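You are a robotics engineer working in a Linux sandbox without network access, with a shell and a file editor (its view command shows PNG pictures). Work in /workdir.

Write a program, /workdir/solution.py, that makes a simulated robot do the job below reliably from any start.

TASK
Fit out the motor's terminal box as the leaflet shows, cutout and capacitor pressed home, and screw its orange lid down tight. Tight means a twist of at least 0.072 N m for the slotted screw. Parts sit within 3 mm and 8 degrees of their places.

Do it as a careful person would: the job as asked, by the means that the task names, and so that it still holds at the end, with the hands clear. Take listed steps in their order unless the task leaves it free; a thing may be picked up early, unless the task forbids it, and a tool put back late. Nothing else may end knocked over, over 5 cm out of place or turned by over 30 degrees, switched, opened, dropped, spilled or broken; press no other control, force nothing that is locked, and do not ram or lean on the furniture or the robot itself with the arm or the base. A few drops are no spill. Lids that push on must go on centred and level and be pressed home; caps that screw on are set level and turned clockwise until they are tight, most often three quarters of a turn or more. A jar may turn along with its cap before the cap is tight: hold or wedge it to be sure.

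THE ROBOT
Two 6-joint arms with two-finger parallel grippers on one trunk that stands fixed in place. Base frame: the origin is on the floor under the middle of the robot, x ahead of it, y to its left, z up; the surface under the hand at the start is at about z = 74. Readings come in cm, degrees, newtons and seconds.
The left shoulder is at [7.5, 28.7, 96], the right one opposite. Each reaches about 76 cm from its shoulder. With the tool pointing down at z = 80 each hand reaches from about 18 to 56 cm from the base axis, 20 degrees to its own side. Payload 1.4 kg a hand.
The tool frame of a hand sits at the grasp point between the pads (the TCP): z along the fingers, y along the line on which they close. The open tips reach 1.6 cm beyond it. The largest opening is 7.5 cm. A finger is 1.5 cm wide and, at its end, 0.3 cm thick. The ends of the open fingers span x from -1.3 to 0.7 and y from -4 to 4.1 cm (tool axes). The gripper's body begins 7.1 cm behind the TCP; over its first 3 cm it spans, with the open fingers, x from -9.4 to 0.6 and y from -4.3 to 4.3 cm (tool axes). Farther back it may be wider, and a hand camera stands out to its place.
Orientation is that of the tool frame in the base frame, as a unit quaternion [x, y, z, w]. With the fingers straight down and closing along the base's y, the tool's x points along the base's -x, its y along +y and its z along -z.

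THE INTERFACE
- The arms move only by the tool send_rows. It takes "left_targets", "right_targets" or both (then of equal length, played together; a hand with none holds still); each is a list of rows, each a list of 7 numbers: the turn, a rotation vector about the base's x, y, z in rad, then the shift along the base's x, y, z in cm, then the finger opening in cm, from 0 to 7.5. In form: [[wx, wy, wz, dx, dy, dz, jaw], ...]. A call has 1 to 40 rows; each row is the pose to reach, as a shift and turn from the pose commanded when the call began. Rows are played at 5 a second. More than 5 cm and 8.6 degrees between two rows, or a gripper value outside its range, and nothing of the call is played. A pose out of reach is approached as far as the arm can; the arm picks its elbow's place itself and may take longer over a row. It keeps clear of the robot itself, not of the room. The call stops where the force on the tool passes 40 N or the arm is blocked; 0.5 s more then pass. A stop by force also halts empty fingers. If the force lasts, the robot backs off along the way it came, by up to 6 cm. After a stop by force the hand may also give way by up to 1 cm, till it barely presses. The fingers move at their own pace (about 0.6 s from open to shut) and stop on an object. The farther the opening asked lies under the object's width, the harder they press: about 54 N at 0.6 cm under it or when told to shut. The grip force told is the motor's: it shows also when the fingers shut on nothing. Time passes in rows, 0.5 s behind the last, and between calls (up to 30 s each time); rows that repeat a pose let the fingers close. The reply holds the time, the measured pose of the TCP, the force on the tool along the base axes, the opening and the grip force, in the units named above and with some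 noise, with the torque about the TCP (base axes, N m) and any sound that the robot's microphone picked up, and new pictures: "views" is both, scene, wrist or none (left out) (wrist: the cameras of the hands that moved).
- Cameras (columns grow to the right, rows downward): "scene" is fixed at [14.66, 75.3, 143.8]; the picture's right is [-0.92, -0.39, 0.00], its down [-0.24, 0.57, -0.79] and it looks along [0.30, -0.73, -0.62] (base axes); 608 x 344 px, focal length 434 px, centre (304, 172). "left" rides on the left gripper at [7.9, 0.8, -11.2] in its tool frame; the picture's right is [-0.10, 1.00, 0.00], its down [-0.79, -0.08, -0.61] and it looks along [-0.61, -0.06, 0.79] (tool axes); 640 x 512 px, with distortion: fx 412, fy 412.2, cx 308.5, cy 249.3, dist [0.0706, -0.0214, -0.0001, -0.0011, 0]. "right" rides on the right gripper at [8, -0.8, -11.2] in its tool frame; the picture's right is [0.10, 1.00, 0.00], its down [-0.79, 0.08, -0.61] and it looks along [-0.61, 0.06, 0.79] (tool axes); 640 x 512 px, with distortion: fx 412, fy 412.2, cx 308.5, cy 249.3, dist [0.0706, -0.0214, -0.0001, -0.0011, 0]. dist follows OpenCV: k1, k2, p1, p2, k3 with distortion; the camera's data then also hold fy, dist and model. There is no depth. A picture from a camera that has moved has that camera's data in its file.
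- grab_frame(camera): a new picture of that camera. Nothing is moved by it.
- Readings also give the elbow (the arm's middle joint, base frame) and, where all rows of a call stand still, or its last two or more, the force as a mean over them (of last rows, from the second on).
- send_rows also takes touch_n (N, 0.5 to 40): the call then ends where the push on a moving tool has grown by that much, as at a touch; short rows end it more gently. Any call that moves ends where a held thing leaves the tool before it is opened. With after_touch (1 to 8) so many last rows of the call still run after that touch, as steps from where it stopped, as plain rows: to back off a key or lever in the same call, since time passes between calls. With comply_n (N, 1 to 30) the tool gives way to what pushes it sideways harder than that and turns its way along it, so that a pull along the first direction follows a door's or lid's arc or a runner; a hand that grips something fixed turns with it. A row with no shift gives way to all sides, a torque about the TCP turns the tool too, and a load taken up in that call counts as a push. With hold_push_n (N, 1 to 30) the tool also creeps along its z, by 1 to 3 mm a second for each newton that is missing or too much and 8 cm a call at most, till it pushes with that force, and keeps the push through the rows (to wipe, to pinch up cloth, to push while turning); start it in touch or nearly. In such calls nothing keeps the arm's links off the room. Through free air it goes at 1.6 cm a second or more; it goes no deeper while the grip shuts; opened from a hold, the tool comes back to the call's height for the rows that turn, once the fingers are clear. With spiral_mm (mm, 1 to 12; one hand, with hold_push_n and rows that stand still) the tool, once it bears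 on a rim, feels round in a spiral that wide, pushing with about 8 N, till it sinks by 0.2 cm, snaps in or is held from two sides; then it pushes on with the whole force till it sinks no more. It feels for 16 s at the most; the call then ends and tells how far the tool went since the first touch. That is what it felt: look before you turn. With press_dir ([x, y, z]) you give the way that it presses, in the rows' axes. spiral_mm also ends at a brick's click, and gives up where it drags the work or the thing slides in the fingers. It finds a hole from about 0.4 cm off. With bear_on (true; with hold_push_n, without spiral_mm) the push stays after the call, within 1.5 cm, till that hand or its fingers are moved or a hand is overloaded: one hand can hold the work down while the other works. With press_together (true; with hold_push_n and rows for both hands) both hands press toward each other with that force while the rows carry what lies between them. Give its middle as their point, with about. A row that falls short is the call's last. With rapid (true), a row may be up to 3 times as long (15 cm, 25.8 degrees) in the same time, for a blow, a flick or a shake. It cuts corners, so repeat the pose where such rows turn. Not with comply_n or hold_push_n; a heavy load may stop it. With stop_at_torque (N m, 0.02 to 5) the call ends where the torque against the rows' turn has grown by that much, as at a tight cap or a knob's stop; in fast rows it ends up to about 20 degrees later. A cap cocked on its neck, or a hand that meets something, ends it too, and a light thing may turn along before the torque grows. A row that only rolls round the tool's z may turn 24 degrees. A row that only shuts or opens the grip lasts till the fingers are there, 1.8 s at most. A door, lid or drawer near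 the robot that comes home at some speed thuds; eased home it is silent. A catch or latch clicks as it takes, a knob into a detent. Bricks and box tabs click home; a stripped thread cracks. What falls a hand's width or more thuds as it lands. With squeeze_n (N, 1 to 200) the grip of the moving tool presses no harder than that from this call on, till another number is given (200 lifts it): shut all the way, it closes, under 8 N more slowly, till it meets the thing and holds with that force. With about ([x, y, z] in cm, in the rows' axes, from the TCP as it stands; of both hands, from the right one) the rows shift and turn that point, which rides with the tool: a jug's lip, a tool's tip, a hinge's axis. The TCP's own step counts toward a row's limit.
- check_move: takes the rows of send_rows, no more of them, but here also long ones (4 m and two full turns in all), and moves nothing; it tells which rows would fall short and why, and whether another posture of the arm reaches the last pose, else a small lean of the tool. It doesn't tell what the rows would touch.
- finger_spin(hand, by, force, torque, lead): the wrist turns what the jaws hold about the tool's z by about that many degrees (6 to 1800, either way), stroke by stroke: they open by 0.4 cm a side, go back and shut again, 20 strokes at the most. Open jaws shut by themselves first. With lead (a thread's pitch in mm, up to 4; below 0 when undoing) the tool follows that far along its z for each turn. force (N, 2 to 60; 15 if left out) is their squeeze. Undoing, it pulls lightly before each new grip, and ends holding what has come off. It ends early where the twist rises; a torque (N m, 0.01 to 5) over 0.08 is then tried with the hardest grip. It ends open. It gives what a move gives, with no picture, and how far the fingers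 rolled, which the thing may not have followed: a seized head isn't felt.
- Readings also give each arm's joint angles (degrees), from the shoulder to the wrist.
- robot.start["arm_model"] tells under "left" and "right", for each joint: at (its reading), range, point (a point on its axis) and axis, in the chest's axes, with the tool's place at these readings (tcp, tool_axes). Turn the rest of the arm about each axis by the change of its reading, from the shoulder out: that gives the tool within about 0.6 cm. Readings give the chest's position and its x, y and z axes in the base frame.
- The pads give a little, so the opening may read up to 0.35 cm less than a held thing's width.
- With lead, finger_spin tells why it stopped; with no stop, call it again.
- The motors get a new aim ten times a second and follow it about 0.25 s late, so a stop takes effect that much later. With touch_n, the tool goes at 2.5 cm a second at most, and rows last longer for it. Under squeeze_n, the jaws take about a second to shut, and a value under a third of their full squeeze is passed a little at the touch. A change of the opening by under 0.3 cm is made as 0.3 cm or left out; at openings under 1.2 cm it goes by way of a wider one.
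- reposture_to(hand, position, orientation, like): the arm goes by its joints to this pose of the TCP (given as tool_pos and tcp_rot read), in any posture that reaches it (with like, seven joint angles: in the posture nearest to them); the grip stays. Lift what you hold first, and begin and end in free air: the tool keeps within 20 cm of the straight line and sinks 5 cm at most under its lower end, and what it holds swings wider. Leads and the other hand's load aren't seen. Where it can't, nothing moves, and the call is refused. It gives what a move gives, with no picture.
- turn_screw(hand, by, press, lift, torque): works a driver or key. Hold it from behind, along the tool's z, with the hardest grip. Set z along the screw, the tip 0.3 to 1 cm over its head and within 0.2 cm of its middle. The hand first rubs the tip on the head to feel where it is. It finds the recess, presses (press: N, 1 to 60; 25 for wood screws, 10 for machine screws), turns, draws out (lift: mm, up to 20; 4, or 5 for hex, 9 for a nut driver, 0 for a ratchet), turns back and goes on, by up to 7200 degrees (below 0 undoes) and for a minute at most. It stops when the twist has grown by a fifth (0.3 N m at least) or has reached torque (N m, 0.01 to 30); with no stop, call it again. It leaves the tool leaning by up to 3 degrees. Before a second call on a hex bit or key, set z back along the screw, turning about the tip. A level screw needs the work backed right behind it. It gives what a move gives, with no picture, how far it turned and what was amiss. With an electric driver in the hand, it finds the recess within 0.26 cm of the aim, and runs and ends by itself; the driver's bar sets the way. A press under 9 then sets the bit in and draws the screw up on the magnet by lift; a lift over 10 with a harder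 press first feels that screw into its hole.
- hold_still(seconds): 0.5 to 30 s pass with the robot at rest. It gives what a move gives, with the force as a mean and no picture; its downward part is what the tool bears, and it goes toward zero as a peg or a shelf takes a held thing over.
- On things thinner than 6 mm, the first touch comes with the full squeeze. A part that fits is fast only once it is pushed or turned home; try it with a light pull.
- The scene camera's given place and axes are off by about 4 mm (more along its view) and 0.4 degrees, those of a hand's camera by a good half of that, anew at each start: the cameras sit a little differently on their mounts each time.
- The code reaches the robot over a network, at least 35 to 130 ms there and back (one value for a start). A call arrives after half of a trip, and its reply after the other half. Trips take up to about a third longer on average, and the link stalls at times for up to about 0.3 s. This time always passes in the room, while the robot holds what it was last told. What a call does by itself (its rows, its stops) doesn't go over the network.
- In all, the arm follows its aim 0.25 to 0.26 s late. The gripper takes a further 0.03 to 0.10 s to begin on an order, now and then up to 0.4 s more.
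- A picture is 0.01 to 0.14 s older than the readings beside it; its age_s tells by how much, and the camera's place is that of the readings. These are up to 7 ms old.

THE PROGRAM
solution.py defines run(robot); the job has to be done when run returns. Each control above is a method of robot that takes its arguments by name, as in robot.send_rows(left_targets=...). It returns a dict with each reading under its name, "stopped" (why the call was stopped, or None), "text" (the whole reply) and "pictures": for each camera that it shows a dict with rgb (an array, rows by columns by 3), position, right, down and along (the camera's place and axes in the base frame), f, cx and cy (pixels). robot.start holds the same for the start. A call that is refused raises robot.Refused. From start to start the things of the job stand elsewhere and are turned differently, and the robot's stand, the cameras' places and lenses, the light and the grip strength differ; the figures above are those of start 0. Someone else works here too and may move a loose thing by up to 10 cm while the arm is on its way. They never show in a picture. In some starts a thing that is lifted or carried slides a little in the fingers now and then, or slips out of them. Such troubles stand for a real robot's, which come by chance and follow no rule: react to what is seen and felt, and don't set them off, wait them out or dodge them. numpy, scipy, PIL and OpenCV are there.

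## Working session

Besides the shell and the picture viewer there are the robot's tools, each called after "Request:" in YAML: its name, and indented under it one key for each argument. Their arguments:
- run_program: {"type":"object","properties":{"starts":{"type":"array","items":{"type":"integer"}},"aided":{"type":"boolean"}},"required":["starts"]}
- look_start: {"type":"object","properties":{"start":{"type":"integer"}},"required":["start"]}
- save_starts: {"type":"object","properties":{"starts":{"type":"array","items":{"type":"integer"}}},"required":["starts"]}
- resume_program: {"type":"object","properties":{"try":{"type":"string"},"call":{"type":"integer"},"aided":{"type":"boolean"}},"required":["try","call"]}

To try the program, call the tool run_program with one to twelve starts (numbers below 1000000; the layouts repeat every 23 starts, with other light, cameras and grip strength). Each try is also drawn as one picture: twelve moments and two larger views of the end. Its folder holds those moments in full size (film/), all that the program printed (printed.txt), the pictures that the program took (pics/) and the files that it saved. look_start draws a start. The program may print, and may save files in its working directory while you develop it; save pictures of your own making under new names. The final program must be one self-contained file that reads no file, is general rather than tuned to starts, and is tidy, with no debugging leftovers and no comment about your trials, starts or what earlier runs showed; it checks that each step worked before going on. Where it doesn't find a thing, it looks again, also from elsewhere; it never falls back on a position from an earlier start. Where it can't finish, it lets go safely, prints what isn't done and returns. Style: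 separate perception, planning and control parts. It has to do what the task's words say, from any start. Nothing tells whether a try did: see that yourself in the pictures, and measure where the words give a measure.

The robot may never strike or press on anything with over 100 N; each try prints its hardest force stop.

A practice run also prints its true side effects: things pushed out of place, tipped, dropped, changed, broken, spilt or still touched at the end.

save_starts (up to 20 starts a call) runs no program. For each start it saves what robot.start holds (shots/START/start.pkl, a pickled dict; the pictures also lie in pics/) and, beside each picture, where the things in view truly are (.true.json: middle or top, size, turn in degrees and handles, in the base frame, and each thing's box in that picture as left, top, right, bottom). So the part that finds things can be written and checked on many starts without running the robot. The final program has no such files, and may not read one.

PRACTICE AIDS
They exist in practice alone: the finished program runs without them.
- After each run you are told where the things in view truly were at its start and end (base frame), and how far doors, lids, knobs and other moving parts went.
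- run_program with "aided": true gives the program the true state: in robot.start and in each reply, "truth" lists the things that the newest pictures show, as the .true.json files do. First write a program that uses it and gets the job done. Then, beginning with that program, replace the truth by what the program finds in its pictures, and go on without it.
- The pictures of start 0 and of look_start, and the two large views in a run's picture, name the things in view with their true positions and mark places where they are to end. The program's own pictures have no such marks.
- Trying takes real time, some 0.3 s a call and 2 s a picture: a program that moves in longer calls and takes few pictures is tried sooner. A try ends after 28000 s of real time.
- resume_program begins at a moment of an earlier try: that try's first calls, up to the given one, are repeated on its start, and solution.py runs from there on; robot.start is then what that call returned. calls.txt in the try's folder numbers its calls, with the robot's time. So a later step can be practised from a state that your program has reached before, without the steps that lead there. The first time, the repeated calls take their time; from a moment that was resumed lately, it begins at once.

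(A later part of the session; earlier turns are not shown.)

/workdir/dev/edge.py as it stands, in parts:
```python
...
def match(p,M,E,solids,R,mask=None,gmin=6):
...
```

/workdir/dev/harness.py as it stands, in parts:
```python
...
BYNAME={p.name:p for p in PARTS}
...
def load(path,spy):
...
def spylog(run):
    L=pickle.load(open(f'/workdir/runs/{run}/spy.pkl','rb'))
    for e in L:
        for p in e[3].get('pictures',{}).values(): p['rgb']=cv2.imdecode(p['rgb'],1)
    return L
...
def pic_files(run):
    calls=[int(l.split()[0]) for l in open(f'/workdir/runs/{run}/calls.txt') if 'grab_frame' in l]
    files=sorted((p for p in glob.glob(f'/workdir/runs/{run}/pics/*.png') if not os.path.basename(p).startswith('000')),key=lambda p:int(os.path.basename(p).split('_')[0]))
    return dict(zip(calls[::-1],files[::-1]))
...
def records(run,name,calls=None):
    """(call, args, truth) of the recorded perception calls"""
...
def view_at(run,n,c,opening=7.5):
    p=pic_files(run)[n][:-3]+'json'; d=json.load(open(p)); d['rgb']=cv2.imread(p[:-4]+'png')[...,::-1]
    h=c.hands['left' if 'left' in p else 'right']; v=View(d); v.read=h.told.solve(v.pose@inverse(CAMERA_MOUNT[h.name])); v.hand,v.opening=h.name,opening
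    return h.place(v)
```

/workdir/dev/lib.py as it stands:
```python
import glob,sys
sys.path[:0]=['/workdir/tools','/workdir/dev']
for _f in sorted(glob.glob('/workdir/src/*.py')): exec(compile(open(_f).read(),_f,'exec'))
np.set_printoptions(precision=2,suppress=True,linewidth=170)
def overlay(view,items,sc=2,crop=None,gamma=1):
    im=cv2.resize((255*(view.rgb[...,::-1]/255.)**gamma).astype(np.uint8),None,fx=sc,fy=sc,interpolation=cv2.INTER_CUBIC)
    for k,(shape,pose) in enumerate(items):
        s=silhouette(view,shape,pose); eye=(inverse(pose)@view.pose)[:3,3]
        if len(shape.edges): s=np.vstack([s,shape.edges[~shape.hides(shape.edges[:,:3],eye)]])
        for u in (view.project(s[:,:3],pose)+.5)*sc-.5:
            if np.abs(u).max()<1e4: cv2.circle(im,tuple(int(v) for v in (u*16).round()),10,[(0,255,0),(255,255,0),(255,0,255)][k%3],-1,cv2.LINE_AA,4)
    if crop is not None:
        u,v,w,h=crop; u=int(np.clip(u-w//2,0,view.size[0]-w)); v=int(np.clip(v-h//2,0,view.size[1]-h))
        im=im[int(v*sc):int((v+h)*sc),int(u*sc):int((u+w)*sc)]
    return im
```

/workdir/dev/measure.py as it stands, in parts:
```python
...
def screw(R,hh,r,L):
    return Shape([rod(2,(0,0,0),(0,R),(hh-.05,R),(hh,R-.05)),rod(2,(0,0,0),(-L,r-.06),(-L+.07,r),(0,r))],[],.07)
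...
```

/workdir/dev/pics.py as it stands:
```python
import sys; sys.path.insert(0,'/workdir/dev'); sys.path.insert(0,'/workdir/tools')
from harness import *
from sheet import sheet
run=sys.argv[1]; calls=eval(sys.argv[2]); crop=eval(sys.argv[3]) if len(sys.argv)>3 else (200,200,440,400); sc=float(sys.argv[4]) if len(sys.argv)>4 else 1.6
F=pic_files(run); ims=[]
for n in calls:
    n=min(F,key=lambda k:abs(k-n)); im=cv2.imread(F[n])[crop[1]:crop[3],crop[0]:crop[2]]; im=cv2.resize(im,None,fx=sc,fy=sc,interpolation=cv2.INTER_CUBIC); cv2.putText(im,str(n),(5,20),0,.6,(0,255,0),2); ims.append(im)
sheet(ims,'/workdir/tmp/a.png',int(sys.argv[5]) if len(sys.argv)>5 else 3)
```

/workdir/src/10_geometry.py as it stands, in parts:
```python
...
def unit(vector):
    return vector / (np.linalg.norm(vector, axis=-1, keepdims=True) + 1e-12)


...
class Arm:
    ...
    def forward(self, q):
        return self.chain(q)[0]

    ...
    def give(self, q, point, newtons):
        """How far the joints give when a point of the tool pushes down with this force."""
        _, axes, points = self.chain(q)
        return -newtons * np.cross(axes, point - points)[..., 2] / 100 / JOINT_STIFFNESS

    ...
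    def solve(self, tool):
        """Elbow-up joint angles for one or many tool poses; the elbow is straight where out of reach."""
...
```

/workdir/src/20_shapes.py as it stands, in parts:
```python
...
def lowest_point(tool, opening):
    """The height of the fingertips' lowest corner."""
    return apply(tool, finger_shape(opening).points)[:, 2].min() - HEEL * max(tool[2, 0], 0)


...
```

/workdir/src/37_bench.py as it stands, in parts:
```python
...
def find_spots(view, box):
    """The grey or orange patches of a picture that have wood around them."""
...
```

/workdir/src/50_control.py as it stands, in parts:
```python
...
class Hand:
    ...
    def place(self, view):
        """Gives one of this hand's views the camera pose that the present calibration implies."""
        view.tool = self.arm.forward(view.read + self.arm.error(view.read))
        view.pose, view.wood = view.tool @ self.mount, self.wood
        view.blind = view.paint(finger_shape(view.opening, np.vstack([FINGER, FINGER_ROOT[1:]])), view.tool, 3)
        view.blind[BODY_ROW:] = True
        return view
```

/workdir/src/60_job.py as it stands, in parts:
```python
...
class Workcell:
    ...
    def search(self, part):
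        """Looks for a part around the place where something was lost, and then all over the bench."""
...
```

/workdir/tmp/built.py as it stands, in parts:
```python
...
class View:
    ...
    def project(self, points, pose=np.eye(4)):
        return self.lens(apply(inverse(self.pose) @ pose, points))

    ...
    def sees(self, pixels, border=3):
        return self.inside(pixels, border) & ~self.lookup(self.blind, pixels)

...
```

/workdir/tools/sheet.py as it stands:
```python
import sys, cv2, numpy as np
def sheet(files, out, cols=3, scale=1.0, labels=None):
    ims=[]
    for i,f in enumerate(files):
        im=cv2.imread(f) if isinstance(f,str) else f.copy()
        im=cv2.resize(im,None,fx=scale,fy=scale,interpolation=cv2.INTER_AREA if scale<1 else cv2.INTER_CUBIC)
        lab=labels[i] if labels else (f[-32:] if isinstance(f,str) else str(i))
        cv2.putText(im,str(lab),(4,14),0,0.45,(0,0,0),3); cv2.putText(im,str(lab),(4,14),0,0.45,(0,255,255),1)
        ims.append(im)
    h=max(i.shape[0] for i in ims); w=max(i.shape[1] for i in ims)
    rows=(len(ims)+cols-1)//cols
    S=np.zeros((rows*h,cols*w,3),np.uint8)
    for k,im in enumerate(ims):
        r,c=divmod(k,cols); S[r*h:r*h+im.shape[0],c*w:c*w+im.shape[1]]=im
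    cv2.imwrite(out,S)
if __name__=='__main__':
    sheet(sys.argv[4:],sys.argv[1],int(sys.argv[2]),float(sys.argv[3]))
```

```bash
cd /workdir/dev; cat harness.py | head -120; cat spyshow.py; grep -n "def lowest_point" -A6 ../src/*.py; grep -n "def give" -A14 ../src/10_geometry.py; grep -n "^FINGER\|^TIP_Z\|^HEAD_HEIGHT\|SHANK_LENGTH =\|HEAD_HEIGHT,.*=" -A3 ../src/*.py
```

```text
import lib, pickle, io, os, time, json
from lib import *
class Spy:
    """wraps the robot: counts calls, logs replies, keeps the truth"""
    cap=6000
    def __init__(s,robot,n=0):
        s.r=robot; s.start=robot.start; s.n=n; s.log=[]; s.Refused=robot.Refused; s.truth=robot.start.get('truth'); s.t=robot.start.get('time',0); s.last=robot.start; s.tag=''; s.all={}
    def __getattr__(s,k):
        f=getattr(s.r,k)
        def call(**kw):
            if s.t>Spy.cap: raise TimeoutError(f'cap at {s.t}')
            r=f(**kw); s.n+=1
            if r.get('pictures') and 'truth' in r: s.truth=r['truth']; s.all.update({(t['name'],tuple(np.round(t['centre']))):t for t in s.truth})
            s.t=r.get('time',s.t); s.last=r
            extra=note(r)
            if extra and k!='grab_frame': print(f'  [{s.n} t={s.t}] {extra[:260]}')
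            q={a:b for a,b in r.items() if a not in ('pictures','truth')}
            s.log.append((s.n,k,kw,q,s.tag))
            return r
        return call
    def save(s): pickle.dump(s.log,open('spy.pkl','wb'))
    def true(s,name): return [t for t in s.truth or [] if name in t['name']]
def note(r):
    return ' | '.join(l for l in r['text'].split('\n') if l.strip() and not any(l.startswith(p) for p in ('time:','left_','right_','chest','stops so far','left joints','right joints')))
BYNAME={p.name:p for p in PARTS}
class P(pickle.Pickler):
    def persistent_id(s,o): return 'robot' if isinstance(o,Spy) else o.name if isinstance(o,Part) else None
def dump(obj,spy,name):
    with open(f'{name}.ck','wb') as f: P(f).dump((spy.n,obj))
    print(f'CHECKPOINT {name} call {spy.n} t={spy.t}')
def load(path,spy):
    class U(pickle.Unpickler):
        def persistent_load(s,i): return spy if i=='robot' else BYNAME[i]
    n,obj=U(open(path,'rb')).load()
    if spy: spy.n=n
    for k,v in dict(lid_slip=0.0,astray=False,impostors=[]).items(): obj.__dict__.setdefault(k,v)
    cl=getattr(obj,'clutter',None)
    if cl is not None and 'known' in cl.__dict__: cl.explained={MOTOR: cl.__dict__.pop('known')}
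    if cl is not None: cl.explained=dict(zip([MOTOR,*list(cl.explained)[1:]],cl.explained.values()))
    return obj
def spylog(run):
    L=pickle.load(open(f'/workdir/runs/{run}/spy.pkl','rb'))
    for e in L:
        for p in e[3].get('pictures',{}).values(): p['rgb']=cv2.imdecode(p['rgb'],1)
    return L
def save_overlay(name,view,items,centre=None,size=200,sc=3):
    crop=None if centre is None else (*view.project(np.array([centre]))[0],size,size)
    cv2.imwrite(f'{name}.jpg',overlay(view,items,sc if crop else 1,crop,.65))
def true_box(spy):
    m=spy.true('motor')[0]; return frame(rz(m['yaw']+90),[*m['centre'][:2],88.6])@shift(0,.9,0)
def resume(robot,path):
    spy=Spy(robot); c=load(path,spy)
    for h in c.hands.values(): h.take(spy.start)
    return spy,c
def checkpoints():
    import glob,re
    out=[]
    for p in sorted(glob.glob('/workdir/runs/*/printed.txt')+glob.glob('/workdir/runs/*/log.txt'),reverse=True):
        if int(p.split('/')[-2][:3])>=53:
            for name,n,t in re.findall(r'CHECKPOINT (\S+) call (\d+) t=([\d.]+)',open(p).read()):
                if os.path.exists(os.path.dirname(p)+'/'+name+'.ck'): out.append((p.split('/')[-2],name,int(n),float(t)))
    return out
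def surveyed(n):
    r=[c for c in checkpoints() if c[0].endswith(f'_start{n}') and c[1]=='survey'][0]; return load(f'/workdir/runs/{r[0]}/survey.ck',None)
def matching(robot):
    for r,name,n,t in sorted(checkpoints(),key=lambda c:abs(c[3]-robot.start['time']))[:6]:
        c=load(f'/workdir/runs/{r}/{name}.ck',None)
        if all(np.allclose(h.reply[k+'_tool_pos'],robot.start[k+'_tool_pos'],atol=.4) for k,h in c.hands.items()): return f'/workdir/runs/{r}/{name}.ck'
SHAPES={'BOX':BOX,'CLOSED':closed_box(0.0),'WALLS':WALLS,'HEAD':HEAD,**{p.name+' shape':p.shape for p in PARTS}}
class Light(pickle.Pickler):
    def persistent_id(s,o):
        if isinstance(o,Part): return ('part',o.name)
        if isinstance(o,Shape): return next((('shape',k) for k,v in SHAPES.items() if v is o),None)
        if isinstance(o,View) and hasattr(o,'call'): return ('view',{k:v for k,v in o.__dict__.items() if k not in('rgb','blind')})
@functools.lru_cache(None)
def pic_files(run):
    calls=[int(l.split()[0]) for l in open(f'/workdir/runs/{run}/calls.txt') if 'grab_frame' in l]
    files=sorted((p for p in glob.glob(f'/workdir/runs/{run}/pics/*.png') if not os.path.basename(p).startswith('000')),key=lambda p:int(os.path.basename(p).split('_')[0]))
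    return dict(zip(calls[::-1],files[::-1]))
def rebuild_view(run,d):
    v=View.__new__(View); v.__dict__.update(d); v.rgb=cv2.imread(pic_files(run)[v.call])[...,::-1].copy()
    v.blind=v.paint(finger_shape(v.opening,np.vstack([FINGER,FINGER_ROOT[1:]])),v.tool,3); v.blind[BODY_ROW:]=True
    return v
def records(run,name,calls=None):
    """(call, args, truth) of the recorded perception calls"""
    class U(pickle.Unpickler):
        def persistent_load(s,i): return BYNAME[i[1]] if i[0]=='part' else SHAPES[i[1]] if i[0]=='shape' else rebuild_view(run,i[1])
    with open(f'/workdir/runs/{run}/records.pkl','rb') as f:
        while True:
            try: k,n,blob=pickle.load(f)
            except EOFError: return
            if k==name and (calls is None or n in calls): yield (n,*U(io.BytesIO(blob)).load())
def view_at(run,n,c,opening=7.5):
    p=pic_files(run)[n][:-3]+'json'; d=json.load(open(p)); d['rgb']=cv2.imread(p[:-4]+'png')[...,::-1]
    h=c.hands['left' if 'left' in p else 'right']; v=View(d); v.read=h.told.solve(v.pose@inverse(CAMERA_MOUNT[h.name])); v.hand,v.opening=h.name,opening
    return h.place(v)
import sys; sys.path.insert(0,'/workdir/dev')
from harness import *
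L=spylog(sys.argv[1]); a,b=map(int,sys.argv[2:4]); h=sys.argv[4]
for n,k,kw,r,_ in L:
    if a<=n<=b and k!='grab_frame':
        rows=kw.get(h+'_targets'); 
        print(n,k[:6],r['time'],len(rows) if rows else '',r[h+'_tool_pos'],np.round(r[h+'_joint angles']).astype(int)[[0,1,3,4,5,6]],r[h+'_force'],r[h+'_opening'],note(r)[:90])
../src/20_shapes.py:142:def lowest_point(tool, opening):
../src/20_shapes.py-143-    """The height of the fingertips' lowest corner."""
../src/20_shapes.py-144-    return apply(tool, finger_shape(opening).points)[:, 2].min() - HEEL * max(tool[2, 0], 0)
../src/20_shapes.py-145-
../src/20_shapes.py-146-
../src/20_shapes.py-147-def brick(half_x, half_y, half_z, radius):
../src/20_shapes.py-148-    """A cuboid with rounded edges, and the lines along the middles of these."""
157:    def give(self, q, point, newtons):
158-        """How far the joints give when a point of the tool pushes down with this force."""
159-        _, axes, points = self.chain(q)
160-        return -newtons * np.cross(axes, point - points)[..., 2] / 100 / JOINT_STIFFNESS
161-
162-    def error(self, q):
163-        """The true joint angles less those read: the offsets, and the links' sag under their own weight."""
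164-        tool, _, points = self.chain(q)
165-        centres = [*(points[1:4] + points[2:5]) / 2, apply(tool, [(-3.5, 0, -11)])[0]]
166-        sags = [self.give(q, c, w) * (np.arange(6) < n) for c, w, n in zip(centres, LINK_WEIGHTS, (2, 3, 4, 6))]
167-        return self.offsets + UNSEEN_GIVE * sum(sags)
168-
169-    def solve(self, tool):
170-        """Elbow-up joint angles for one or many tool poses; the elbow is straight where out of reach."""
171-        rot = tool[..., :3, :3]
../src/20_shapes.py:124:FINGER = np.array([(1.5, -0.52, 0.57, 0.25), (0.1, -1.85, 0.6, 0.49), (-1.3, -3.06, 0.6, 0.75), (-5.0, -5.7, 0.6, 2.3)])
../src/20_shapes.py:125:FINGER_ROOT = np.array([FINGER[-1], (-7.1, -9.2, 0.7, 2.7)])
../src/20_shapes.py:126:TIP_Z, FULL_OPENING = FINGER[0, 0], 7.5
../src/20_shapes.py-127-HEEL = 0.45  # how far a fingertip's solid back corner stands out from the one that is seen
../src/20_shapes.py-128-CAMERA_MOUNT = {
../src/20_shapes.py-129-    "left": frame(exp_rot(np.radians([-28.45, -31.37, 91.75])), (7.96, 0.81, -11.21)),
--
../src/20_shapes.py:189:HEAD_RADIUS, HEAD_HEIGHT, SHANK_RADIUS, SHANK_LENGTH = 0.4, 0.33, 0.24, 1.46
../src/20_shapes.py-190-
../src/20_shapes.py-191-
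../src/20_shapes.py-192-def screw_shape():
```

```bash
cd /workdir/dev; cat > t40.py <<'E'
# per final screw pick: commanded vs reached level in each dip, and the seeming-minus-true height afterwards
import sys,re,glob
from harness import *
def lines(run): return open(f'/workdir/runs/{run}/log.txt').read().split('\n')
for run in sorted(os.path.basename(p) for p in glob.glob('/workdir/runs/085_start*')+glob.glob('/workdir/runs/077_start*')):
    if not os.path.exists(f'/workdir/runs/{run}/spy.pkl'): continue
    L={n:(k,kw,r) for n,k,kw,r,_ in pickle.load(open(f'/workdir/runs/{run}/spy.pkl','rb'))}
    class U(pickle.Unpickler):
        def persistent_load(s,i): return BYNAME[i[1]] if i[0]=='part' else None if i[0]=='shape' else i[1]
    tips={}
    with open(f'/workdir/runs/{run}/records.pkl','rb') as f:
        while True:
            try: k,n,blob=pickle.load(f)
            except EOFError: break
            if k=='find_at_fingertips':
                (v,th),_=U(io.BytesIO(blob)).load(); tips[n]=v
    T=lines(run)
    plans=[(i,int(re.match(r'\[(\d+)',l)[1])) for i,l in enumerate(T) if ' PLAN ' in l]+[(len(T),9999)]
    for (i,n),(j,m) in zip(plans,plans[1:]):
        if not re.search(r'PLAN screw.*final lean -3\d',T[i]): continue
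        calls=[c for c in tips if n<c<m]
        if not calls: continue
        h=tips[calls[0]]['hand']
        lev=[lowest_point(tips[c]['tool'],tips[c]['opening'])-TABLE_Z for c in calls]
        fz=[L[c-1][2][h+'_force'][2] for c in calls]
        body=T[i:j]; e=[]
        for l in body:
            q=re.match(r'\s+\d+ aim .*off \[\s*\S+\s+\S+\s+(\S+?)\s*\].*\(\S+, \S+, (\S+), ',l)
            if q: e.append(float(q[1])-float(q[2]))
        out='POP' if any('did not close' in l for l in body) else 'DEEP' if any('meet the lid' in l for l in body) else ''
        p=[l for l in body if l.startswith('picked')]
        last=[l for l in body if l.startswith('  tips')][-1][7:]
        arm=Arm(h); q=arm.solve(tips[calls[0]]['tool']); pt=tips[calls[0]]['tool'][:3,3]
        comp=(arm.forward(q)-arm.forward(q+arm.give(q,pt,1.0)))[2,3]
        print(run[:3],run[-3:],n,h[0],f'r{np.linalg.norm((pt-arm.base)[:2]):.0f} c{comp:.2f}',np.round(lev,2),np.round(fz,1),last,f'e {np.median(e[:4]):.2f}' if e else '',p[0].split()[-1] if p else '',out)
E
python t40.py | sed 's/  */ /g'
```

```text
077 138 337 l r49 c0.36 [0.28 0.31] [1.9 1.3] [0.09 0.15 1.31] e 0.47 0.75 
077 138 374 l r44 c0.42 [0.3 0.27 0.29] [5.1 3.8 4.3] [0.15 0.1 1.29] e 1.74 0.75 
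077 138 487 l r50 c0.50 [0.36 0.37] [3. 3.4] [-0.14 0.12 1.46] e 0.36 0.75 
077 139 345 r r41 c0.41 [0.01 0.02] [6.4 5.7] [ 0.19 -0.11 1.26] e 0.47 0.76 
077 139 382 l r47 c0.49 [0.33 0.32 0.32] [4. 2.8 2.9] [0.02 0.01 1.39] e 0.21 0.76 
077 139 452 r r46 c0.48 [-0.19 -0.15 -0.13 -0.18] [4.6 4.4 2.2 2.8] [ 0.1 -0.09 1.33] e 0.40 0.76 
077 139 513 r r43 c0.34 [0.05 0.08] [4.6 3.9] [ 0.13 -0.01 1.31] e 1.56 0.76 
077 140 327 l r32 c0.31 [0.12] [11.1] [0.03 0.16 1.39] e 0.64 0.75 
077 140 462 l r38 c0.26 [0.07 0.06] [3.8 1.8] [0. 0.12 1.41] e 0.36 0.78 
077 140 526 l r33 c0.20 [0.12 0.1 ] [4.3 4.6] [ 0.02 -0.12 1.4 ] e 0.66 0.75 
077 140 590 l r36 c0.34 [0.54 0.58 0.59] [13.7 7. 6.7] [ 0.2 -0.09 1.24] e 1.78 0.75 
077 140 641 l r43 c0.32 [-0.01] [3.2] [ 0.02 -0.05 1.4 ] 0.75 
077 140 685 l r33 c0.20 [0.14 0.13] [4. 3.7] [-0. 0.07 1.41] POP
077 140 703 l r33 c0.20 [0.11 0.15] [2.8 3.1] [ 0.09 -0.02 1.34] e 1.84 0.75 
077 141 367 l r32 c0.19 [0.17] [4.4] [ 0.05 -0.11 1.38] e 0.30 0.77 
077 141 480 l r42 c0.42 [0.3 0.32] [8. 4.6] [0.04 0.02 1.38] e 1.78 0.77 
077 143 505 r r45 c0.33 [0.15 0.13] [2.7 2.1] [ 0.03 -0.14 1.4 ] e 0.71 0.73 
077 143 586 r r42 c0.29 [0.35 0.35] [3. 2.1] [-0.05 0.1 1.47] e 1.96 0.76 
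077 143 648 r r26 c0.16 [0.22 0.23] [16.2 12.4] [-0.02 0.01 1.38] e 1.76 0.78 
077 144 321 r r52 c0.56 [0.36] [3.7] [-0.04 0.04 1.45] e 0.36 0.78 
077 144 357 l r61 c0.72 [0.4 0.49 0.44] [2.4 0.1 0.4] [0. 0.04 1.41] e 1.83 0.78 
077 144 425 r r47 c0.37 [0.34 0.33] [3.3 1.7] [ 0.1 -0.04 1.34] e 0.56 0.74 
077 149 303 r r34 c0.32 [0.37 0.41] [14.7 9. ] [-0.06 0.02 1.46] e 0.44 0.75 
077 149 415 r r36 c0.24 [0.53 0.53] [3.8 3.1] [0.09 0.07 1.34] e 2.02 0.78 
077 149 502 r r36 c0.23 [0.52] [4.5] [0.11 0.04 1.33] e 1.89 0.78 
077 152 345 r r36 c0.35 [0.07 0.05] [6.4 5.6] [ 0.11 -0.06 1.32] e 0.30 0.77 
077 152 406 r r36 c0.35 [0.07 0.05] [7.7 3.5] [0.2 0.01 1.25] e 0.32 0.77 
077 152 442 r r25 c0.18 [0.03 0.05] [13.7 12.4] [ 0.21 -0.07 1.23] e 0.24 0.77 
077 152 499 r r43 c0.29 [0.1] [3.2] [0.06 0.02 1.32] e 1.92 0.77 
077 156 291 l r49 c0.44 [0.13 0.13] [3.8 3.2] [-0.11 -0.02 1.45] e 0.29 0.76 
077 156 356 l r38 c0.26 [0.25] [3.3] [-0.03 -0.14 1.44] e 1.91 0.76 
077 156 413 l r37 c0.35 [0.29 0.29 0.31] [6.2 5.9 5.1] [ 0.01 -0.04 1.4 ] e 1.76 0.76 
077 157 319 r r41 c0.39 [0.29 0.32] [5.5 4.6] [ 0.06 -0.11 1.36] e 0.16 0.78 
077 160 350 r r36 c0.35 [0.29 0.33] [12.7 5.3] [-0.07 -0.04 1.47] e 0.35 0.78 
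077 160 479 r r41 c0.40 [0.06] [6.] [0.04 0.03 1.38] e 0.29 0.75 
077 160 538 r r46 c0.34 [0.17] [1.4] [-0.03 -0.15 1.45] e 2.00 0.75 
085 161 374 l r37 c0.36 [0.27 0.29 0.26] [7. 6.6 6.5] [-0.02 0.1 1.43] e 0.12 0.78 
085 161 413 l r44 c0.42 [0.23] [5.2] [0.02 0.11 1.39] e 0.18 0.78 
085 161 474 l r45 c0.35 [0.31 0.3 ] [2.4 3.4] [0.12 0.01 1.32] e 0.17 0.78 
085 162 400 r r41 c0.41 [0.08 0.07] [5.6 5.3] [-0.09 -0.06 1.49] e 0.28 0.75 
085 162 437 l r47 c0.49 [0.32 0.31] [2.8 2.9] [-0.05 0.05 1.46] e 0.30 0.75 
085 162 475 r r43 c0.34 [0.14 0.12] [2.5 3.2] [-0.02 0. 1.43] e 0.23 0.75 
085 162 536 r r34 c0.32 [0.13 0.14] [ 8.5 11.6] [ 0.07 -0.05 1.35] e 0.21 0.75 DEEP
085 162 584 r r51 c0.55 [0.31 0.31] [3.6 2.5] [-0.01 -0.12 1.42] e 0.15 0.75 
085 163 362 l r45 c0.33 [-0.1 -0.07] [2.9 1.8] [ 0.05 -0.03 1.37] e 0.53 0.75 
085 163 442 l r39 c0.37 [0.05] [7.9] [-0.05 0.23 1.45] e 0.39 0.78 
085 163 501 l r37 c0.23 [0.05 0.07] [2.8 2.5] [ 0.02 -0.09 1.4 ] e 0.35 0.75 
085 163 569 l r29 c0.29 [0.27 0.25] [13.4 16.2] [-0.01 -0. 1.42] POP
085 163 586 l r30 c0.29 [0.25] [10.7] [0.14 0.09 1.3 ] e 0.54 0.75 
085 164 362 l r32 c0.19 [0.23 0.23] [3. 2.8] [0.09 0.11 1.34] e 0.34 0.77 
085 164 427 l r50 c0.40 [0.29 0.29] [3.2 2.1] [-0.06 0.09 1.47] POP
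085 164 445 l r50 c0.40 [0.28] [1.4] [0.08 0.09 1.35] e 0.55 0.75 
085 166 355 r r34 c0.20 [0.17 0.18] [5.7 4.8] [0.03 0.07 1.4 ] e 0.38 0.76 
085 166 412 r r34 c0.20 [0.21 0.21] [3.4 3. ] [-0.07 0.07 1.48] e 0.48 0.76 
085 166 474 r r35 c0.26 [0.32 0.33] [5.3 4.9] [0.06 0.1 1.36] e 0.38 0.76 
085 166 540 r r46 c0.34 [0.18] [2.8] [ 0.05 -0.05 1.39] e 0.37 0.77 
085 167 265 l r61 c0.72 [0.36 0.35] [1.9 0.2] [-0.01 -0.04 1.42] e 0.14 0.77 
085 167 331 r r52 c0.56 [0.36 0.39] [4.3 2.5] [ 0.09 -0.04 1.34] e 0.33 0.76 
085 167 396 r r47 c0.37 [0.31 0.33 0.36 0.34] [3.1 2.1 2.5 1.4] [-0.14 0.1 1.53] POP
085 167 419 r r47 c0.36 [0.35] [2.1] [ 0.09 -0.16 1.35] e 0.80 0.74 
085 167 1016 r r35 c0.30 [0.18 0.2 ] [8.7 5.5] [ 0.06 -0.12 1.33] e 0.49 0.77 
085 168 578 l r30 c0.18 [-0.02] [6.9] [-0.04 0.02 1.44] e 0.28 0.76 
085 168 709 l r41 c0.26 [0.34 0.35 0.36] [3.8 3. 3.6] [-0.2 0.02 1.51] e 0.24 0.76 
085 168 778 l r35 c0.26 [0.01 0. ] [5.4 6.8] [ 0.03 -0.08 1.39] POP
085 168 795 l r35 c0.26 [0.02 0.01 0. 0.04] [6.2 5.5 7.3 4.8] [ 0.07 -0.02 1.36] e 0.25 0.76 
085 169 445 r r41 c0.41 [-0.16 -0.12] [5.9 4.1] [-0.09 -0.19 1.49] e 0.50 0.76 
085 169 482 l r51 c0.42 [0.31] [3.9] [0.06 0.22 1.37] POP
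085 169 535 l r45 c0.45 [0.32 0.3 0.32] [4.9 4. 3.7] [0.06 0.04 1.36] POP
085 169 591 l r42 c0.43 [0.35] [6.4] [0.2 0.12 1.25] e 0.18 0.76 DEEP
085 169 645 l r41 c0.34 [0.23 0.25] [4.6 4.7] [0.02 0.01 1.39] POP
085 169 670 l r44 c0.40 [0.27 0.3 ] [3.8 2.6] [ 0.21 -0.05 1.23] e 0.58 0.76 DEEP
085 169 719 l r33 c0.31 [0.2 0.22 0.26] [15.5 10.9 7.6] [ 0.17 -0.01 1.27] e 0.65 0.76 
085 170 309 l r40 c0.28 [-0.05 -0.05 -0.02] [3.5 1.5 2.6] [0.08 0.12 1.34] e 0.34 0.75 
085 170 348 r r29 c0.16 [-0.02 0. ] [8.7 7. ] [ 0.02 -0.02 1.4 ] e 0.34 0.75 
085 170 388 r r37 c0.35 [0.25 0.3 0.29] [8.5 6.3 6.2] [-0.08 -0.07 1.48] POP
085 170 407 r r38 c0.36 [0.24 0.29] [10.1 6. ] [0.1 0.14 1.33] e 0.52 0.75 
085 170 468 r r31 c0.30 [0.23 0.29] [8.8 6.6] [0.11 0.08 1.32] e 0.40 0.75 
085 171 295 r r40 c0.26 [0.06 0.06] [3.4 2.3] [-0.15 0.02 1.48] e 0.38 0.74 
085 171 357 r r47 c0.49 [0.36 0.37] [4.1 3.7] [ 0.02 -0.03 1.39] e 0.28 0.78 
085 171 422 r r41 c0.40 [-0.06 -0.04] [8.5 6.7] [-0.03 -0.1 1.44] e 0.56 0.74 
085 172 414 r r33 c0.31 [0.47] [17.1] [ 0.02 -0.09 1.4 ] e 0.45 0.76 
085 172 516 r r32 c0.31 [0.49 0.49] [18.7 13.8] [ 0.06 -0.05 1.36] e 0.51 0.76 
085 172 580 r r44 c0.45 [0.38] [8.2] [0.05 0.12 1.37] e 0.44 0.76 
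```

```bash
cd /workdir/dev; python - <<'E'
s=open('t40.py').read()
s=s.replace("        print(run[:3]","""        c=calls[-1]; a,b=L[c-1][2],L[c+1][2]
        R=Rotation.from_quat(a[h+'_tcp_rot']).as_matrix(); R2=Rotation.from_quat(b[h+'_tcp_rot']).as_matrix()
        d=np.array(b[h+'_tool_pos'])+1.5*R2[:,2]-a[h+'_tool_pos']-1.5*R[:,2]; out_=unit(R[:,2]*(1,1,0))
        rad=unit((pt-arm.base)*(1,1,0))
        print(f'slide {d@out_:+.2f} dz {d[2]:+.2f} side {d@R[:,1]:+.2f} dir {out_@rad:+.1f}',np.round(np.array(a[h+'_force'])@out_,1),f'e {np.median(e[:4]):.2f}' if e else '',b[h+'_opening'],out,run[-3:],n); continue
        print(run[:3]""").replace("+glob.glob('/workdir/runs/077_start*')","")
open('t41.py','w').write(s)
E
python t41.py | sort -k11
```

```text
slide +0.09 dz +0.00 side -0.05 dir +1.0 -3.4 e 0.12 0.78  161 374
slide +0.10 dz +0.07 side +0.17 dir +1.0 -1.6 e 0.14 0.77  167 265
slide +0.21 dz +0.08 side +0.08 dir +1.0 -1.1 e 0.15 0.75  162 584
slide +0.03 dz +0.04 side -0.10 dir +0.4 -1.1 e 0.17 0.78  161 474
slide +0.07 dz +0.03 side +0.05 dir +1.0 -2.6 e 0.18 0.76 DEEP 169 591
slide +0.17 dz +0.01 side -0.03 dir +0.9 -3.2 e 0.18 0.78  161 413
slide +0.25 dz +0.07 side +0.03 dir +1.0 -5.7 e 0.21 0.75 DEEP 162 536
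slide +0.03 dz -0.02 side +0.08 dir +0.7 -1.9 e 0.23 0.75  162 475
slide -0.10 dz +0.00 side +0.24 dir +0.3 -1.7 e 0.24 0.76  168 709
slide -0.02 dz +0.00 side +0.18 dir +0.7 -2.8 e 0.25 0.76  168 795
slide +0.01 dz +0.02 side +0.03 dir +1.0 -3.6 e 0.28 0.75  162 400
slide +0.08 dz +0.01 side +0.14 dir +0.5 -2.1 e 0.28 0.76  168 578
slide +0.04 dz +0.02 side +0.03 dir +1.0 -2.4 e 0.28 0.78  171 357
slide +0.12 dz -0.00 side -0.08 dir +1.0 -2.5 e 0.30 0.75  162 437
slide +0.09 dz +0.01 side +0.07 dir +1.0 -2.1 e 0.33 0.76  167 331
slide -0.02 dz +0.00 side -0.01 dir +0.3 -1.0 e 0.34 0.75  170 309
slide +0.06 dz +0.01 side -0.12 dir +0.4 -2.2 e 0.34 0.75  170 348
slide +0.04 dz +0.01 side -0.06 dir +0.2 -0.2 e 0.34 0.77  164 362
slide +0.07 dz -0.02 side -0.38 dir +0.1 0.2 e 0.35 0.75  163 501
slide +0.05 dz -0.01 side -0.14 dir -0.0 -0.4 e 0.37 0.77  166 540
slide +0.06 dz -0.03 side -0.38 dir -0.2 0.1 e 0.38 0.74  171 295
slide +0.04 dz +0.02 side +0.01 dir +0.1 0.2 e 0.38 0.76  166 355
slide +0.09 dz +0.03 side +0.19 dir +0.7 -1.8 e 0.38 0.76  166 474
slide +0.22 dz +0.06 side -0.03 dir +1.0 -4.2 e 0.39 0.78  163 442
slide +0.07 dz +0.02 side +0.01 dir +1.0 -2.0 e 0.40 0.75  170 468
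slide +0.06 dz +0.00 side +0.28 dir +1.0 -5.1 e 0.44 0.76  172 580
slide +0.60 dz +0.05 side +0.56 dir +1.0 -10.2 e 0.45 0.79  172 414
slide -0.02 dz +0.02 side +0.07 dir +0.1 1.0 e 0.48 0.76  166 412
slide +0.02 dz +0.01 side +0.10 dir +1.0 -2.1 e 0.49 0.77  167 1016
slide +0.12 dz +0.08 side +0.00 dir +1.0 -1.6 e 0.50 0.76  169 445
slide +0.25 dz +0.05 side +0.07 dir +1.0 -8.0 e 0.51 0.76  172 516
slide +0.19 dz +0.01 side +0.03 dir +1.0 -4.4 e 0.52 0.75  170 407
slide -0.01 dz -0.02 side -0.27 dir +0.0 -0.1 e 0.53 0.75  163 362
slide +0.48 dz +0.04 side -0.31 dir +1.0 -6.3 e 0.54 0.75  163 586
slide +0.01 dz +0.01 side -0.05 dir +0.1 -0.7 e 0.55 0.75  164 445
slide +0.12 dz +0.05 side -0.04 dir +1.0 -2.9 e 0.56 0.74  171 422
slide +0.03 dz -0.01 side -0.01 dir +0.8 -0.3 e 0.58 0.76 DEEP 169 670
slide +0.03 dz +0.01 side +0.01 dir +1.0 -3.5 e 0.65 0.76  169 719
slide -0.00 dz +0.01 side +0.11 dir +0.1 -0.1 e 0.80 0.74  167 419
slide +0.44 dz +0.02 side -0.10 dir +1.0 -7.3  0.72 POP 163 569
slide +0.01 dz +0.02 side -0.05 dir +0.0 -0.4  0.72 POP 164 427
slide -0.04 dz -0.01 side +0.08 dir +0.1 -0.4  0.71 POP 167 396
slide +0.18 dz +0.04 side +0.04 dir +0.6 -2.7  0.71 POP 168 778
slide -0.05 dz +0.36 side -0.32 dir +0.3 -0.4  0.0 POP 169 482
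slide +0.23 dz +0.03 side -0.02 dir +1.0 -1.3  0.0 POP 169 535
slide +0.12 dz +0.07 side +0.18 dir +0.7 -1.3  0.0 POP 169 645
slide +0.21 dz +0.11 side +0.01 dir +1.0 -3.4  0.73 POP 170 388
```

```bash
cd /workdir; sed -n 222,330p runs/085_start169/log.txt | grep -v "Trying\|aim" | cut -c1-170; cat runs/085_start169/printed.txt | tail -5; ls runs/085_start169/film; ls runs/085_start169/*.png
```

```text
[757 t=1549] seated [-0.13  0.43 -0.16  0.02 -0.04 -0.01] [(-4.3, 5.5, 0.4, 0, -164.0)]
CHECKPOINT s7 call 757 t=1548.9
[757 t=1549] ===== set screw 3
[761 t=1555] stock []
[763 t=1558] stock []
[765 t=1562] stock []
[765 t=1562] stock []
[765 t=1562] stock []
[770 t=1577] stock []
[772 t=1582] stock []
[774 t=1587] stock []
[774 t=1587] stock []
[774 t=1587] stock []
[810 t=1650] stock []
[810 t=1650] stock []
[810 t=1650] stock []
[849 t=1737] stock []
[849 t=1737] stock []
[849 t=1737] stock []
[887 t=1818] stock []
[887 t=1818] stock []
[887 t=1818] stock []
[923 t=1889] stock []
[923 t=1889] stock []
[923 t=1889] stock []
[923 t=1889] TROUBLE no screw was found
CHECKPOINT s8 call 927 t=1904.3
[927 t=1904] ===== set screw 4
[964 t=1980] stock []
[964 t=1980] stock []
[964 t=1980] stock []
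[999 t=2048] stock [('screw', [46.0, -39.0])]
[1006 t=2068] LOST screw [ 45.77 -39.25] ([38.5, -12.8, 74.4], 79, 141.0)
[1008 t=2070] stock []
[1010 t=2074] stock []
[1012 t=2079] stock []
[1012 t=2079] stock []
[1012 t=2079] stock []
[1049 t=2150] stock []
[1049 t=2150] stock []
[1049 t=2150] stock []
[1086 t=2224] stock [('screw', [50.0, -3.0])]
[1097 t=2254] LOST screw [50.49 -3.47] ([46.2, -0.5, 89.0], 0, -62.0)
[1097 t=2254] TROUBLE no screw was found
CHECKPOINT s9 call 1101 t=2265.8
[1101 t=2266] ===== tighten the screw in hole 1
[1101 t=2266] STROKES ('right', 155, -45)
 1110 hold [0.14 0.11 0.17] 0.77 0.79 -> (150.0, False) [(0.4, 28)]
 1118 hold [0.16 0.13 0.16] 0.77 0.77 -> (150.0, False) [(0.3, -113)]
 1125 hold [0.18 0.08 0.16] 0.77 0.77 -> (150.0, False) [(0.3, -113)]
 1132 hold [0.19 0.02 0.13] 0.77 0.77 -> (150.0, False) [(0.3, -113)]
[1143 t=2380] head 0.33820826228300405 [(-4.3, -5.5, 0.2, 0, 158.0), (-4.3, 5.5, 0.4, 0, -164.0)]
CHECKPOINT s10 call 1143 t=2380.0
[1143 t=2380] ===== tighten the screw in hole 4
[1145 t=2384] stock []
[1148 t=2391] stock []
[1150 t=2397] stock []
[1150 t=2397] stock []
[1150 t=2397] stock []
[1186 t=2470] stock [('screw', [53.0, -49.0])]
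[1193 t=2490] LOST screw [ 52.93 -48.74] ([38.5, -12.8, 74.4], 79, 141.0)
[1195 t=2494] stock [('screw', [46.0, -49.0])]
[1199 t=2500] PLAN screw [ 44.93 -49.16] rest 0 score 0.75 right stop [34.4  -0.03] lean 15 cost 3.1 ASKEW tilt -15 yaw -11 o 2.5 true ([38.5, -12.8, 74.4], 79, 141.0)
 again [ 0.67 -0.49  0.53 -1.19]
  tips [-1.92  3.25  2.41]
  tips [ 0.9  -1.36  1.92]
  tips [ 0.11 -0.57  1.64]
  tips [-0.02 -0.4   1.57]
  tips [-0.2  -0.3   1.52]
  tips [-0.26 -0.16  1.49]
[1222 t=2543] TROUBLE the fingers did not close on the screw as they should
[1230 t=2554] LOST screw [ 45.29 -48.  ] ([38.5, -12.8, 74.4], 79, 141.0)
[1232 t=2557] stock [('screw', [38.0, -48.0])]
[1242 t=2577] PLAN screw [ 38.38 -47.33] rest 0 score 0.74 right stop [34.4   7.97] lean -25 cost 24.4  true ([38.5, -12.8, 74.4], 79, 141.0)
 again [-1.78  0.32 -0.28  0.13]
  tips [ 0.15 -1.01  1.24]
  tips [ 0.3  -0.76  1.16]
  tips [ 0.4  -0.54  1.12]
  tips [ 0.39 -0.56  1.12]
  tips [ 0.38 -0.64  1.12]
[1260 t=2612] TROUBLE the fingers did not close on the screw as they should
[1269 t=2628] LOST screw [ 37.78 -48.34] ([38.5, -12.8, 74.4], 79, 141.0)
[1271 t=2630] stock [('screw', [38.0, -41.0])]
[1275 t=2636] LOST screw [ 38.28 -41.18] ([38.5, -12.8, 74.4], 79, 141.0)
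[1278 t=2640] stock [('screw', [50.0, -45.0])]
[1281 t=2650] PLAN screw [ 49.21 -44.25] rest 0 score 0.71 right stop [34.4  14.97] lean -30 cost 25.2  true ([38.5, -12.8, 74.4], 79, 141.0)
 again None
[1285 t=2662] TROUBLE the screw is no longer where it was
[1291 t=2672] PLAN screw [ 49.32 -44.31] rest 0 score 0.71 right stop [34.4  14.97] lean -30 cost 25.2  true ([38.5, -12.8, 74.4], 79, 141.0)
 again [-0.69 -0.21 -0.07 -1.3 ]
  tips [1.31 0.69 0.54]
  tips [0.79 0.5  0.86]
  tips [0.96 0.24 0.76]
                    ^^^^^^^^^^^^^^^^^^^^^^^^^^^^^^^^^^^
TimeoutError: cap at 2700.9

0:149 1:229 2:311 3:413 4:760 5:903 6:1013 7:1549 FAIL set screw 3: no screw was found FAIL set screw 4: no screw was found 10:2380 cpu 551
11 ['363:the lid is not in the fingers as it should b', '495:the fingers did not close on the screw as th', '551:the fingers did not close on the screw as th', '629:the fingertips meet the lid before the screw', '657:the fingers did not close on the screw as th', '703:the fingertips meet the lid before the screw', '923:no screw was found', '1097:no screw was found']
00_0s.png
01_49s.png
02_111s.png
03_206s.png
04_328s.png
05_621s.png
06_948s.png
07_1169s.png
08_1443s.png
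09_1779s.png
10_2197s.png
11_2701s.png
runs/085_start169/film.png
```

```bash
cd /workdir; cat > dev/t42.py <<'E'
from harness import *
run='085_start169'; c=load(f'/workdir/runs/{run}/s7.ck',None)
out=[]
for n in sorted(pic_files(run)):
    if 757<n<800:
        v=view_at(run,n,c); p=v.project(np.array([[38.4,-12,74.3]]))[0]
        if v.sees(p[None])[0]:
            sp=[(s.place[:2].round(1).tolist(),round(s.area,1),round(s.clearness,2)) for s in find_spots(v,c.box) if np.linalg.norm(s.place[:2]-(38.4,-12))<4]
            print(n,sp); x,y=p.astype(int); im=np.pad(v.rgb,((80,80),(80,80),(0,0)))[y:y+160,x:x+160]
            out.append(cv2.resize(im[...,::-1],None,fx=2,fy=2))
cv2.imwrite('/workdir/tmp/a.png',np.hstack(out[:4]))
E
cd dev; python t42.py
```

```text
761 [([38.2, -12.3], np.float64(2.8), np.float64(0.48))]
763 [([38.4, -12.3], np.float64(3.5), np.float64(0.28))]
765 [([38.4, -12.3], np.float64(2.6), np.float64(0.27))]
770 [([38.2, -12.1], np.float64(2.5), np.float64(0.55))]
772 [([38.0, -12.6], np.float64(2.3), np.float64(0.41))]
774 [([38.3, -12.4], np.float64(2.4), np.float64(0.45))]
```

View /workdir/tmp/a.png

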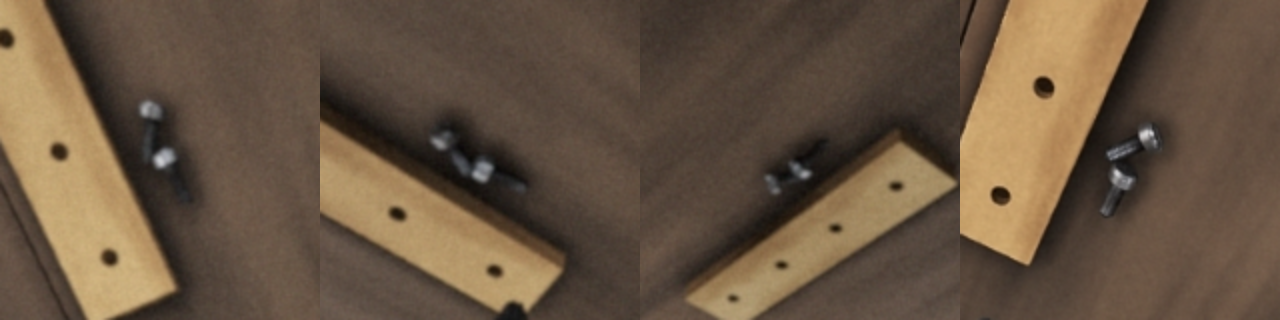

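```bash
cd /workdir; sed -n 1,45p runs/085_start165/log.txt | cut -c1-200; python tools/sheet.py tmp/a.png 5 0.6 runs/085_start165/*_seated.jpg $(ls runs/085_start165/*_block.jpg | tail -2) runs/085_start169/12{0,4,8}*_pre.jpg
```

```text
[0 t=0] ===== look over the bench
[62 t=131] stock [('screw', [33.0, -4.0]), ('screw', [39.0, -4.0]), ('block', [36.0, 6.0]), ('screw', [39.0, -8.0]), ('citor', [31.0, 31.0]), ('ommet', [34.0, -14.0]), ('lid', [53.0, -31.0]), ('utout'
CHECKPOINT survey call 62 t=131.1
[62 t=131] ===== fit the terminal block
[64 t=163] PLAN terminal block [35.9   5.64] rest 0 score 0.99 left final lean -10 cost 7.0  true ([35.9, 6.2, 74.7], 0, 180.0)
 again [ 0.12  0.06 -0.1  -0.11]
picked terminal block left w3.8 lean -10/-10 cost 7.0 [ 0.1 -0.   1.3] [0.26 0.01 1.55] 3.67
  grip change [ 0. -1. -0.] [0.16 0.01 0.25] NO GOAL
[81 t=187] put down [33.75  6.86]
[85 t=192] PLAN terminal block [33.55  6.71] rest 0 score 1.00 left final lean -10 cost 7.0  true ([33.7, 7.4, 74.7], 0, 152.0)
 again [ 0.25  0.47 -0.11 -0.13]
picked terminal block left w3.8 lean -10/-10 cost 7.0 [ 0.1 -0.   1.3] [ 0.07 -0.02  1.55] 3.71
  grip change [ 0. -1. -0.] [-0.03 -0.02  0.25] goal
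  99 aim 0 off [ 0.57 -0.17  3.17] site 0.96 part 0.98 [0.05 1.57] (-2.5, 2.0, 1.8, 2, -179.0)
  101 aim 0 off [ 0.73 -0.43  1.56] site 0.94 part 1.00 [0.05 1.57] (-2.3, 1.7, 0.2, 2, -180.0)
  103 aim 0 off [ 1.17 -2.31  1.37] site 0.94 part 0.90 [0.04 1.58] (-1.9, -0.1, 0.0, 5, 179.0)
  105 aim 0 off [-0.31  1.32  2.09] site 0.93 part 0.99 [0.06 1.55] (-3.4, 3.5, 0.8, 0, -180.0)
  107 aim [ 0. -0. -0.] off [-0.7   1.08  2.09] site 0.94 part 0.99 [0.05 1.55] (-3.7, 3.3, 0.8, 0, 179.0)
  109 aim [-0.99  0.07  0.98] off [-1.63  1.06  2.19] site 0.89 part 1.00 [0.08 1.51] (-4.6, 3.2, 0.8, 1, 179.0)
  111 aim [-1.    0.07  0.99] off [-1.5   0.85  2.21] site 0.88 part 1.00 [0.08 1.52] (-4.5, 3.0, 0.8, 1, 179.0)
  113 aim [-1.    0.07  0.99] off [-1.35  0.79  2.16] site 0.87 part 1.00 [0.06 1.54] (-4.4, 2.9, 0.7, 1, 179.0)
  115 aim [-1.    0.07  0.99] off [-1.42  0.57  2.16] site 0.88 part 1.00 [0.07 1.53] (-4.4, 2.7, 0.7, 1, 179.0)
  117 aim [-1.    0.07  0.99] off [-1.24  0.42  2.18] site 0.89 part 1.00 [0.03 1.59] (-4.2, 2.6, 0.7, 1, 179.0)
  119 aim [-1.    0.07  0.99] off [-1.21  0.25  2.15] site 0.88 part 0.99 [0.02 1.58] (-4.2, 2.4, 0.7, 1, 179.0)
  121 aim [-1.    0.07  0.99] off [-1.2   0.2   2.15] site 0.88 part 0.99 [0.03 1.58] (-4.2, 2.4, 0.7, 1, 179.0)
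  123 aim [-1.    0.07  0.99] off [-1.01  0.21  0.96] site 0.87 part 0.99 [0.03 1.58] (-4.0, 2.4, -0.4, 2, 179.0)
  bear 3 [-0.17 -0.01 -0.85] [ 2.3 -2.   1.7]
  bear 6 [-0.18  0.02 -0.94] [-0.9  0.4  3. ]
[131 t=269] seated [ 0.41 -0.79 -0.48 -1.07 -0.03  0.04] [(-4.1, 2.2, -1.5, 0, 179.0)]
[136 t=278] seated [-1.06 -0.26 -0.28 -1.09 -0.01  0.06] [(-4.1, 2.2, -1.5, 0, 179.0)]
[138 t=282] seated [ 0.01 -0.8  -0.6  -1.09  0.    0.04] [(-4.1, 2.2, -1.5, 0, 179.0)]
[140 t=286] seated [-0.13  0.49  0.02 -1.08  0.05  0.1 ] [(-4.1, 2.2, -1.5, 0, 179.0)]
[142 t=289] seated [ 2.32 -1.88  0.45 -0.77  0.48 -0.65] [(-4.1, 2.2, -1.5, 0, 179.0)]
[142 t=289] TROUBLE the terminal block is not in its place
Trying again: the terminal block is not in its place.
[146 t=296] stock []
[151 t=311] stock []
[156 t=326] stock []
[156 t=326] stock []
 again [ 0.25 -0.59 -0.61 -0.38]
 again [-0.26  0.18  0.09  0.85]
 again [-0.19  0.13 -0.54  0.23]
 again [ 1.42  0.4  -0.05  0.92]
 again [-0.66  0.33  0.98 -0.08]
 again [-1.67  0.46 -1.27  0.44]
```

View /workdir/tmp/a.png

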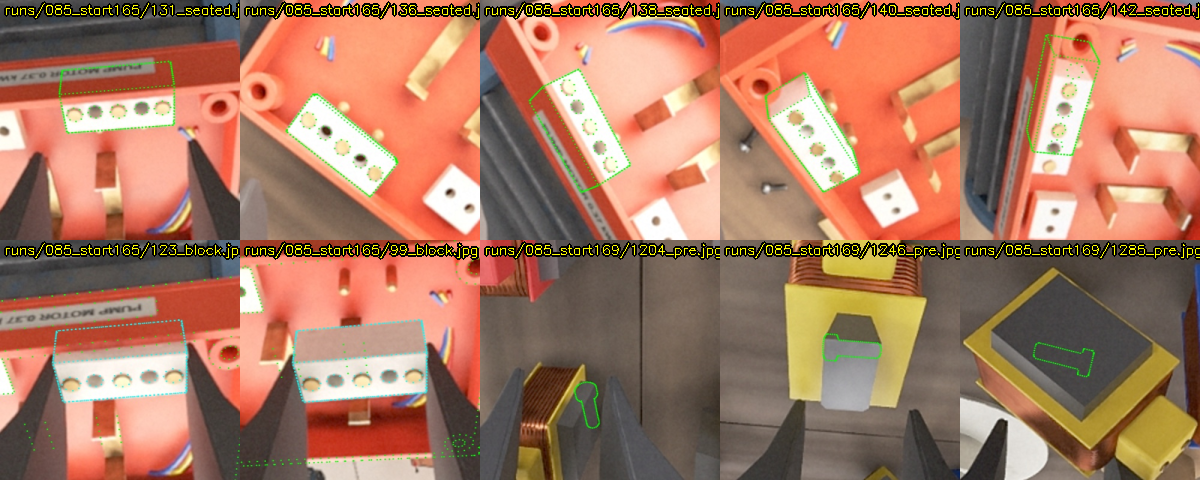

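```bash
cd /workdir/dev; python spyshow.py 085_start165 94 110 left | cut -c1-200; python - <<'E'
from harness import *
L=spylog('085_start165')
for n,k,kw,r,_ in L:
    if n in (100,102,104): print(n,np.round(kw['left_targets'],2)[[0,1,4,-1]])
E
python pics.py 085_start165 "[99,101,103,105]" "(0,0,640,512)" 0.5 4
```

```text
94 send_r 207.0 2 [32.99, 5.45, 79.14] [ 40  28 115  33  99 102] [0.2, 0.6, -1.0] 3.71 
96 send_r 208.9 2 [32.9, 5.57, 79.83] [ 40  27 114  35  99 102] [-0.1, 0.4, -1.1] 3.71 
97 send_r 213.6 20 [48.04, 3.01, 95.73] [31 44 49 68 95 47] [1.3, -0.6, 0.8] 3.71 
98 send_r 216.2 10 [48.14, -0.04, 93.12] [34 56 33 74 94 34] [-0.1, 0.4, -0.5] 3.71 
100 send_r 218.1 2 [48.51, -0.4, 91.58] [34 58 32 74 94 34] [2.8, -0.6, -0.2] 3.71 
102 send_r 221.1 10 [49.22, -2.06, 91.69] [35 60 28 72 93 34] [0.0, -2.0, 0.1] 3.71 
104 send_r 225.3 15 [47.04, 1.98, 91.66] [33 48 50 66 94 32] [1.9, -2.3, 6.2] 3.71 
106 send_r 229.8 13 [46.66, 1.71, 91.54] [33 48 51 66 94 32] [-4.0, 2.7, 4.7] 3.71 
108 send_r 233.5 13 [45.79, 1.7, 91.6] [34 47 53 66 94 33] [1.2, -1.9, 3.9] 3.71 
110 send_r 237.2 13 [45.92, 1.49, 91.64] [34 47 52 66 94 33] [1.8, -2.6, 5.1] 3.71 Traceback (most recent call last):
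  File "<stdin>", line 4, in <module>
IndexError: index 4 is out of bounds for axis 0 with size 2
```

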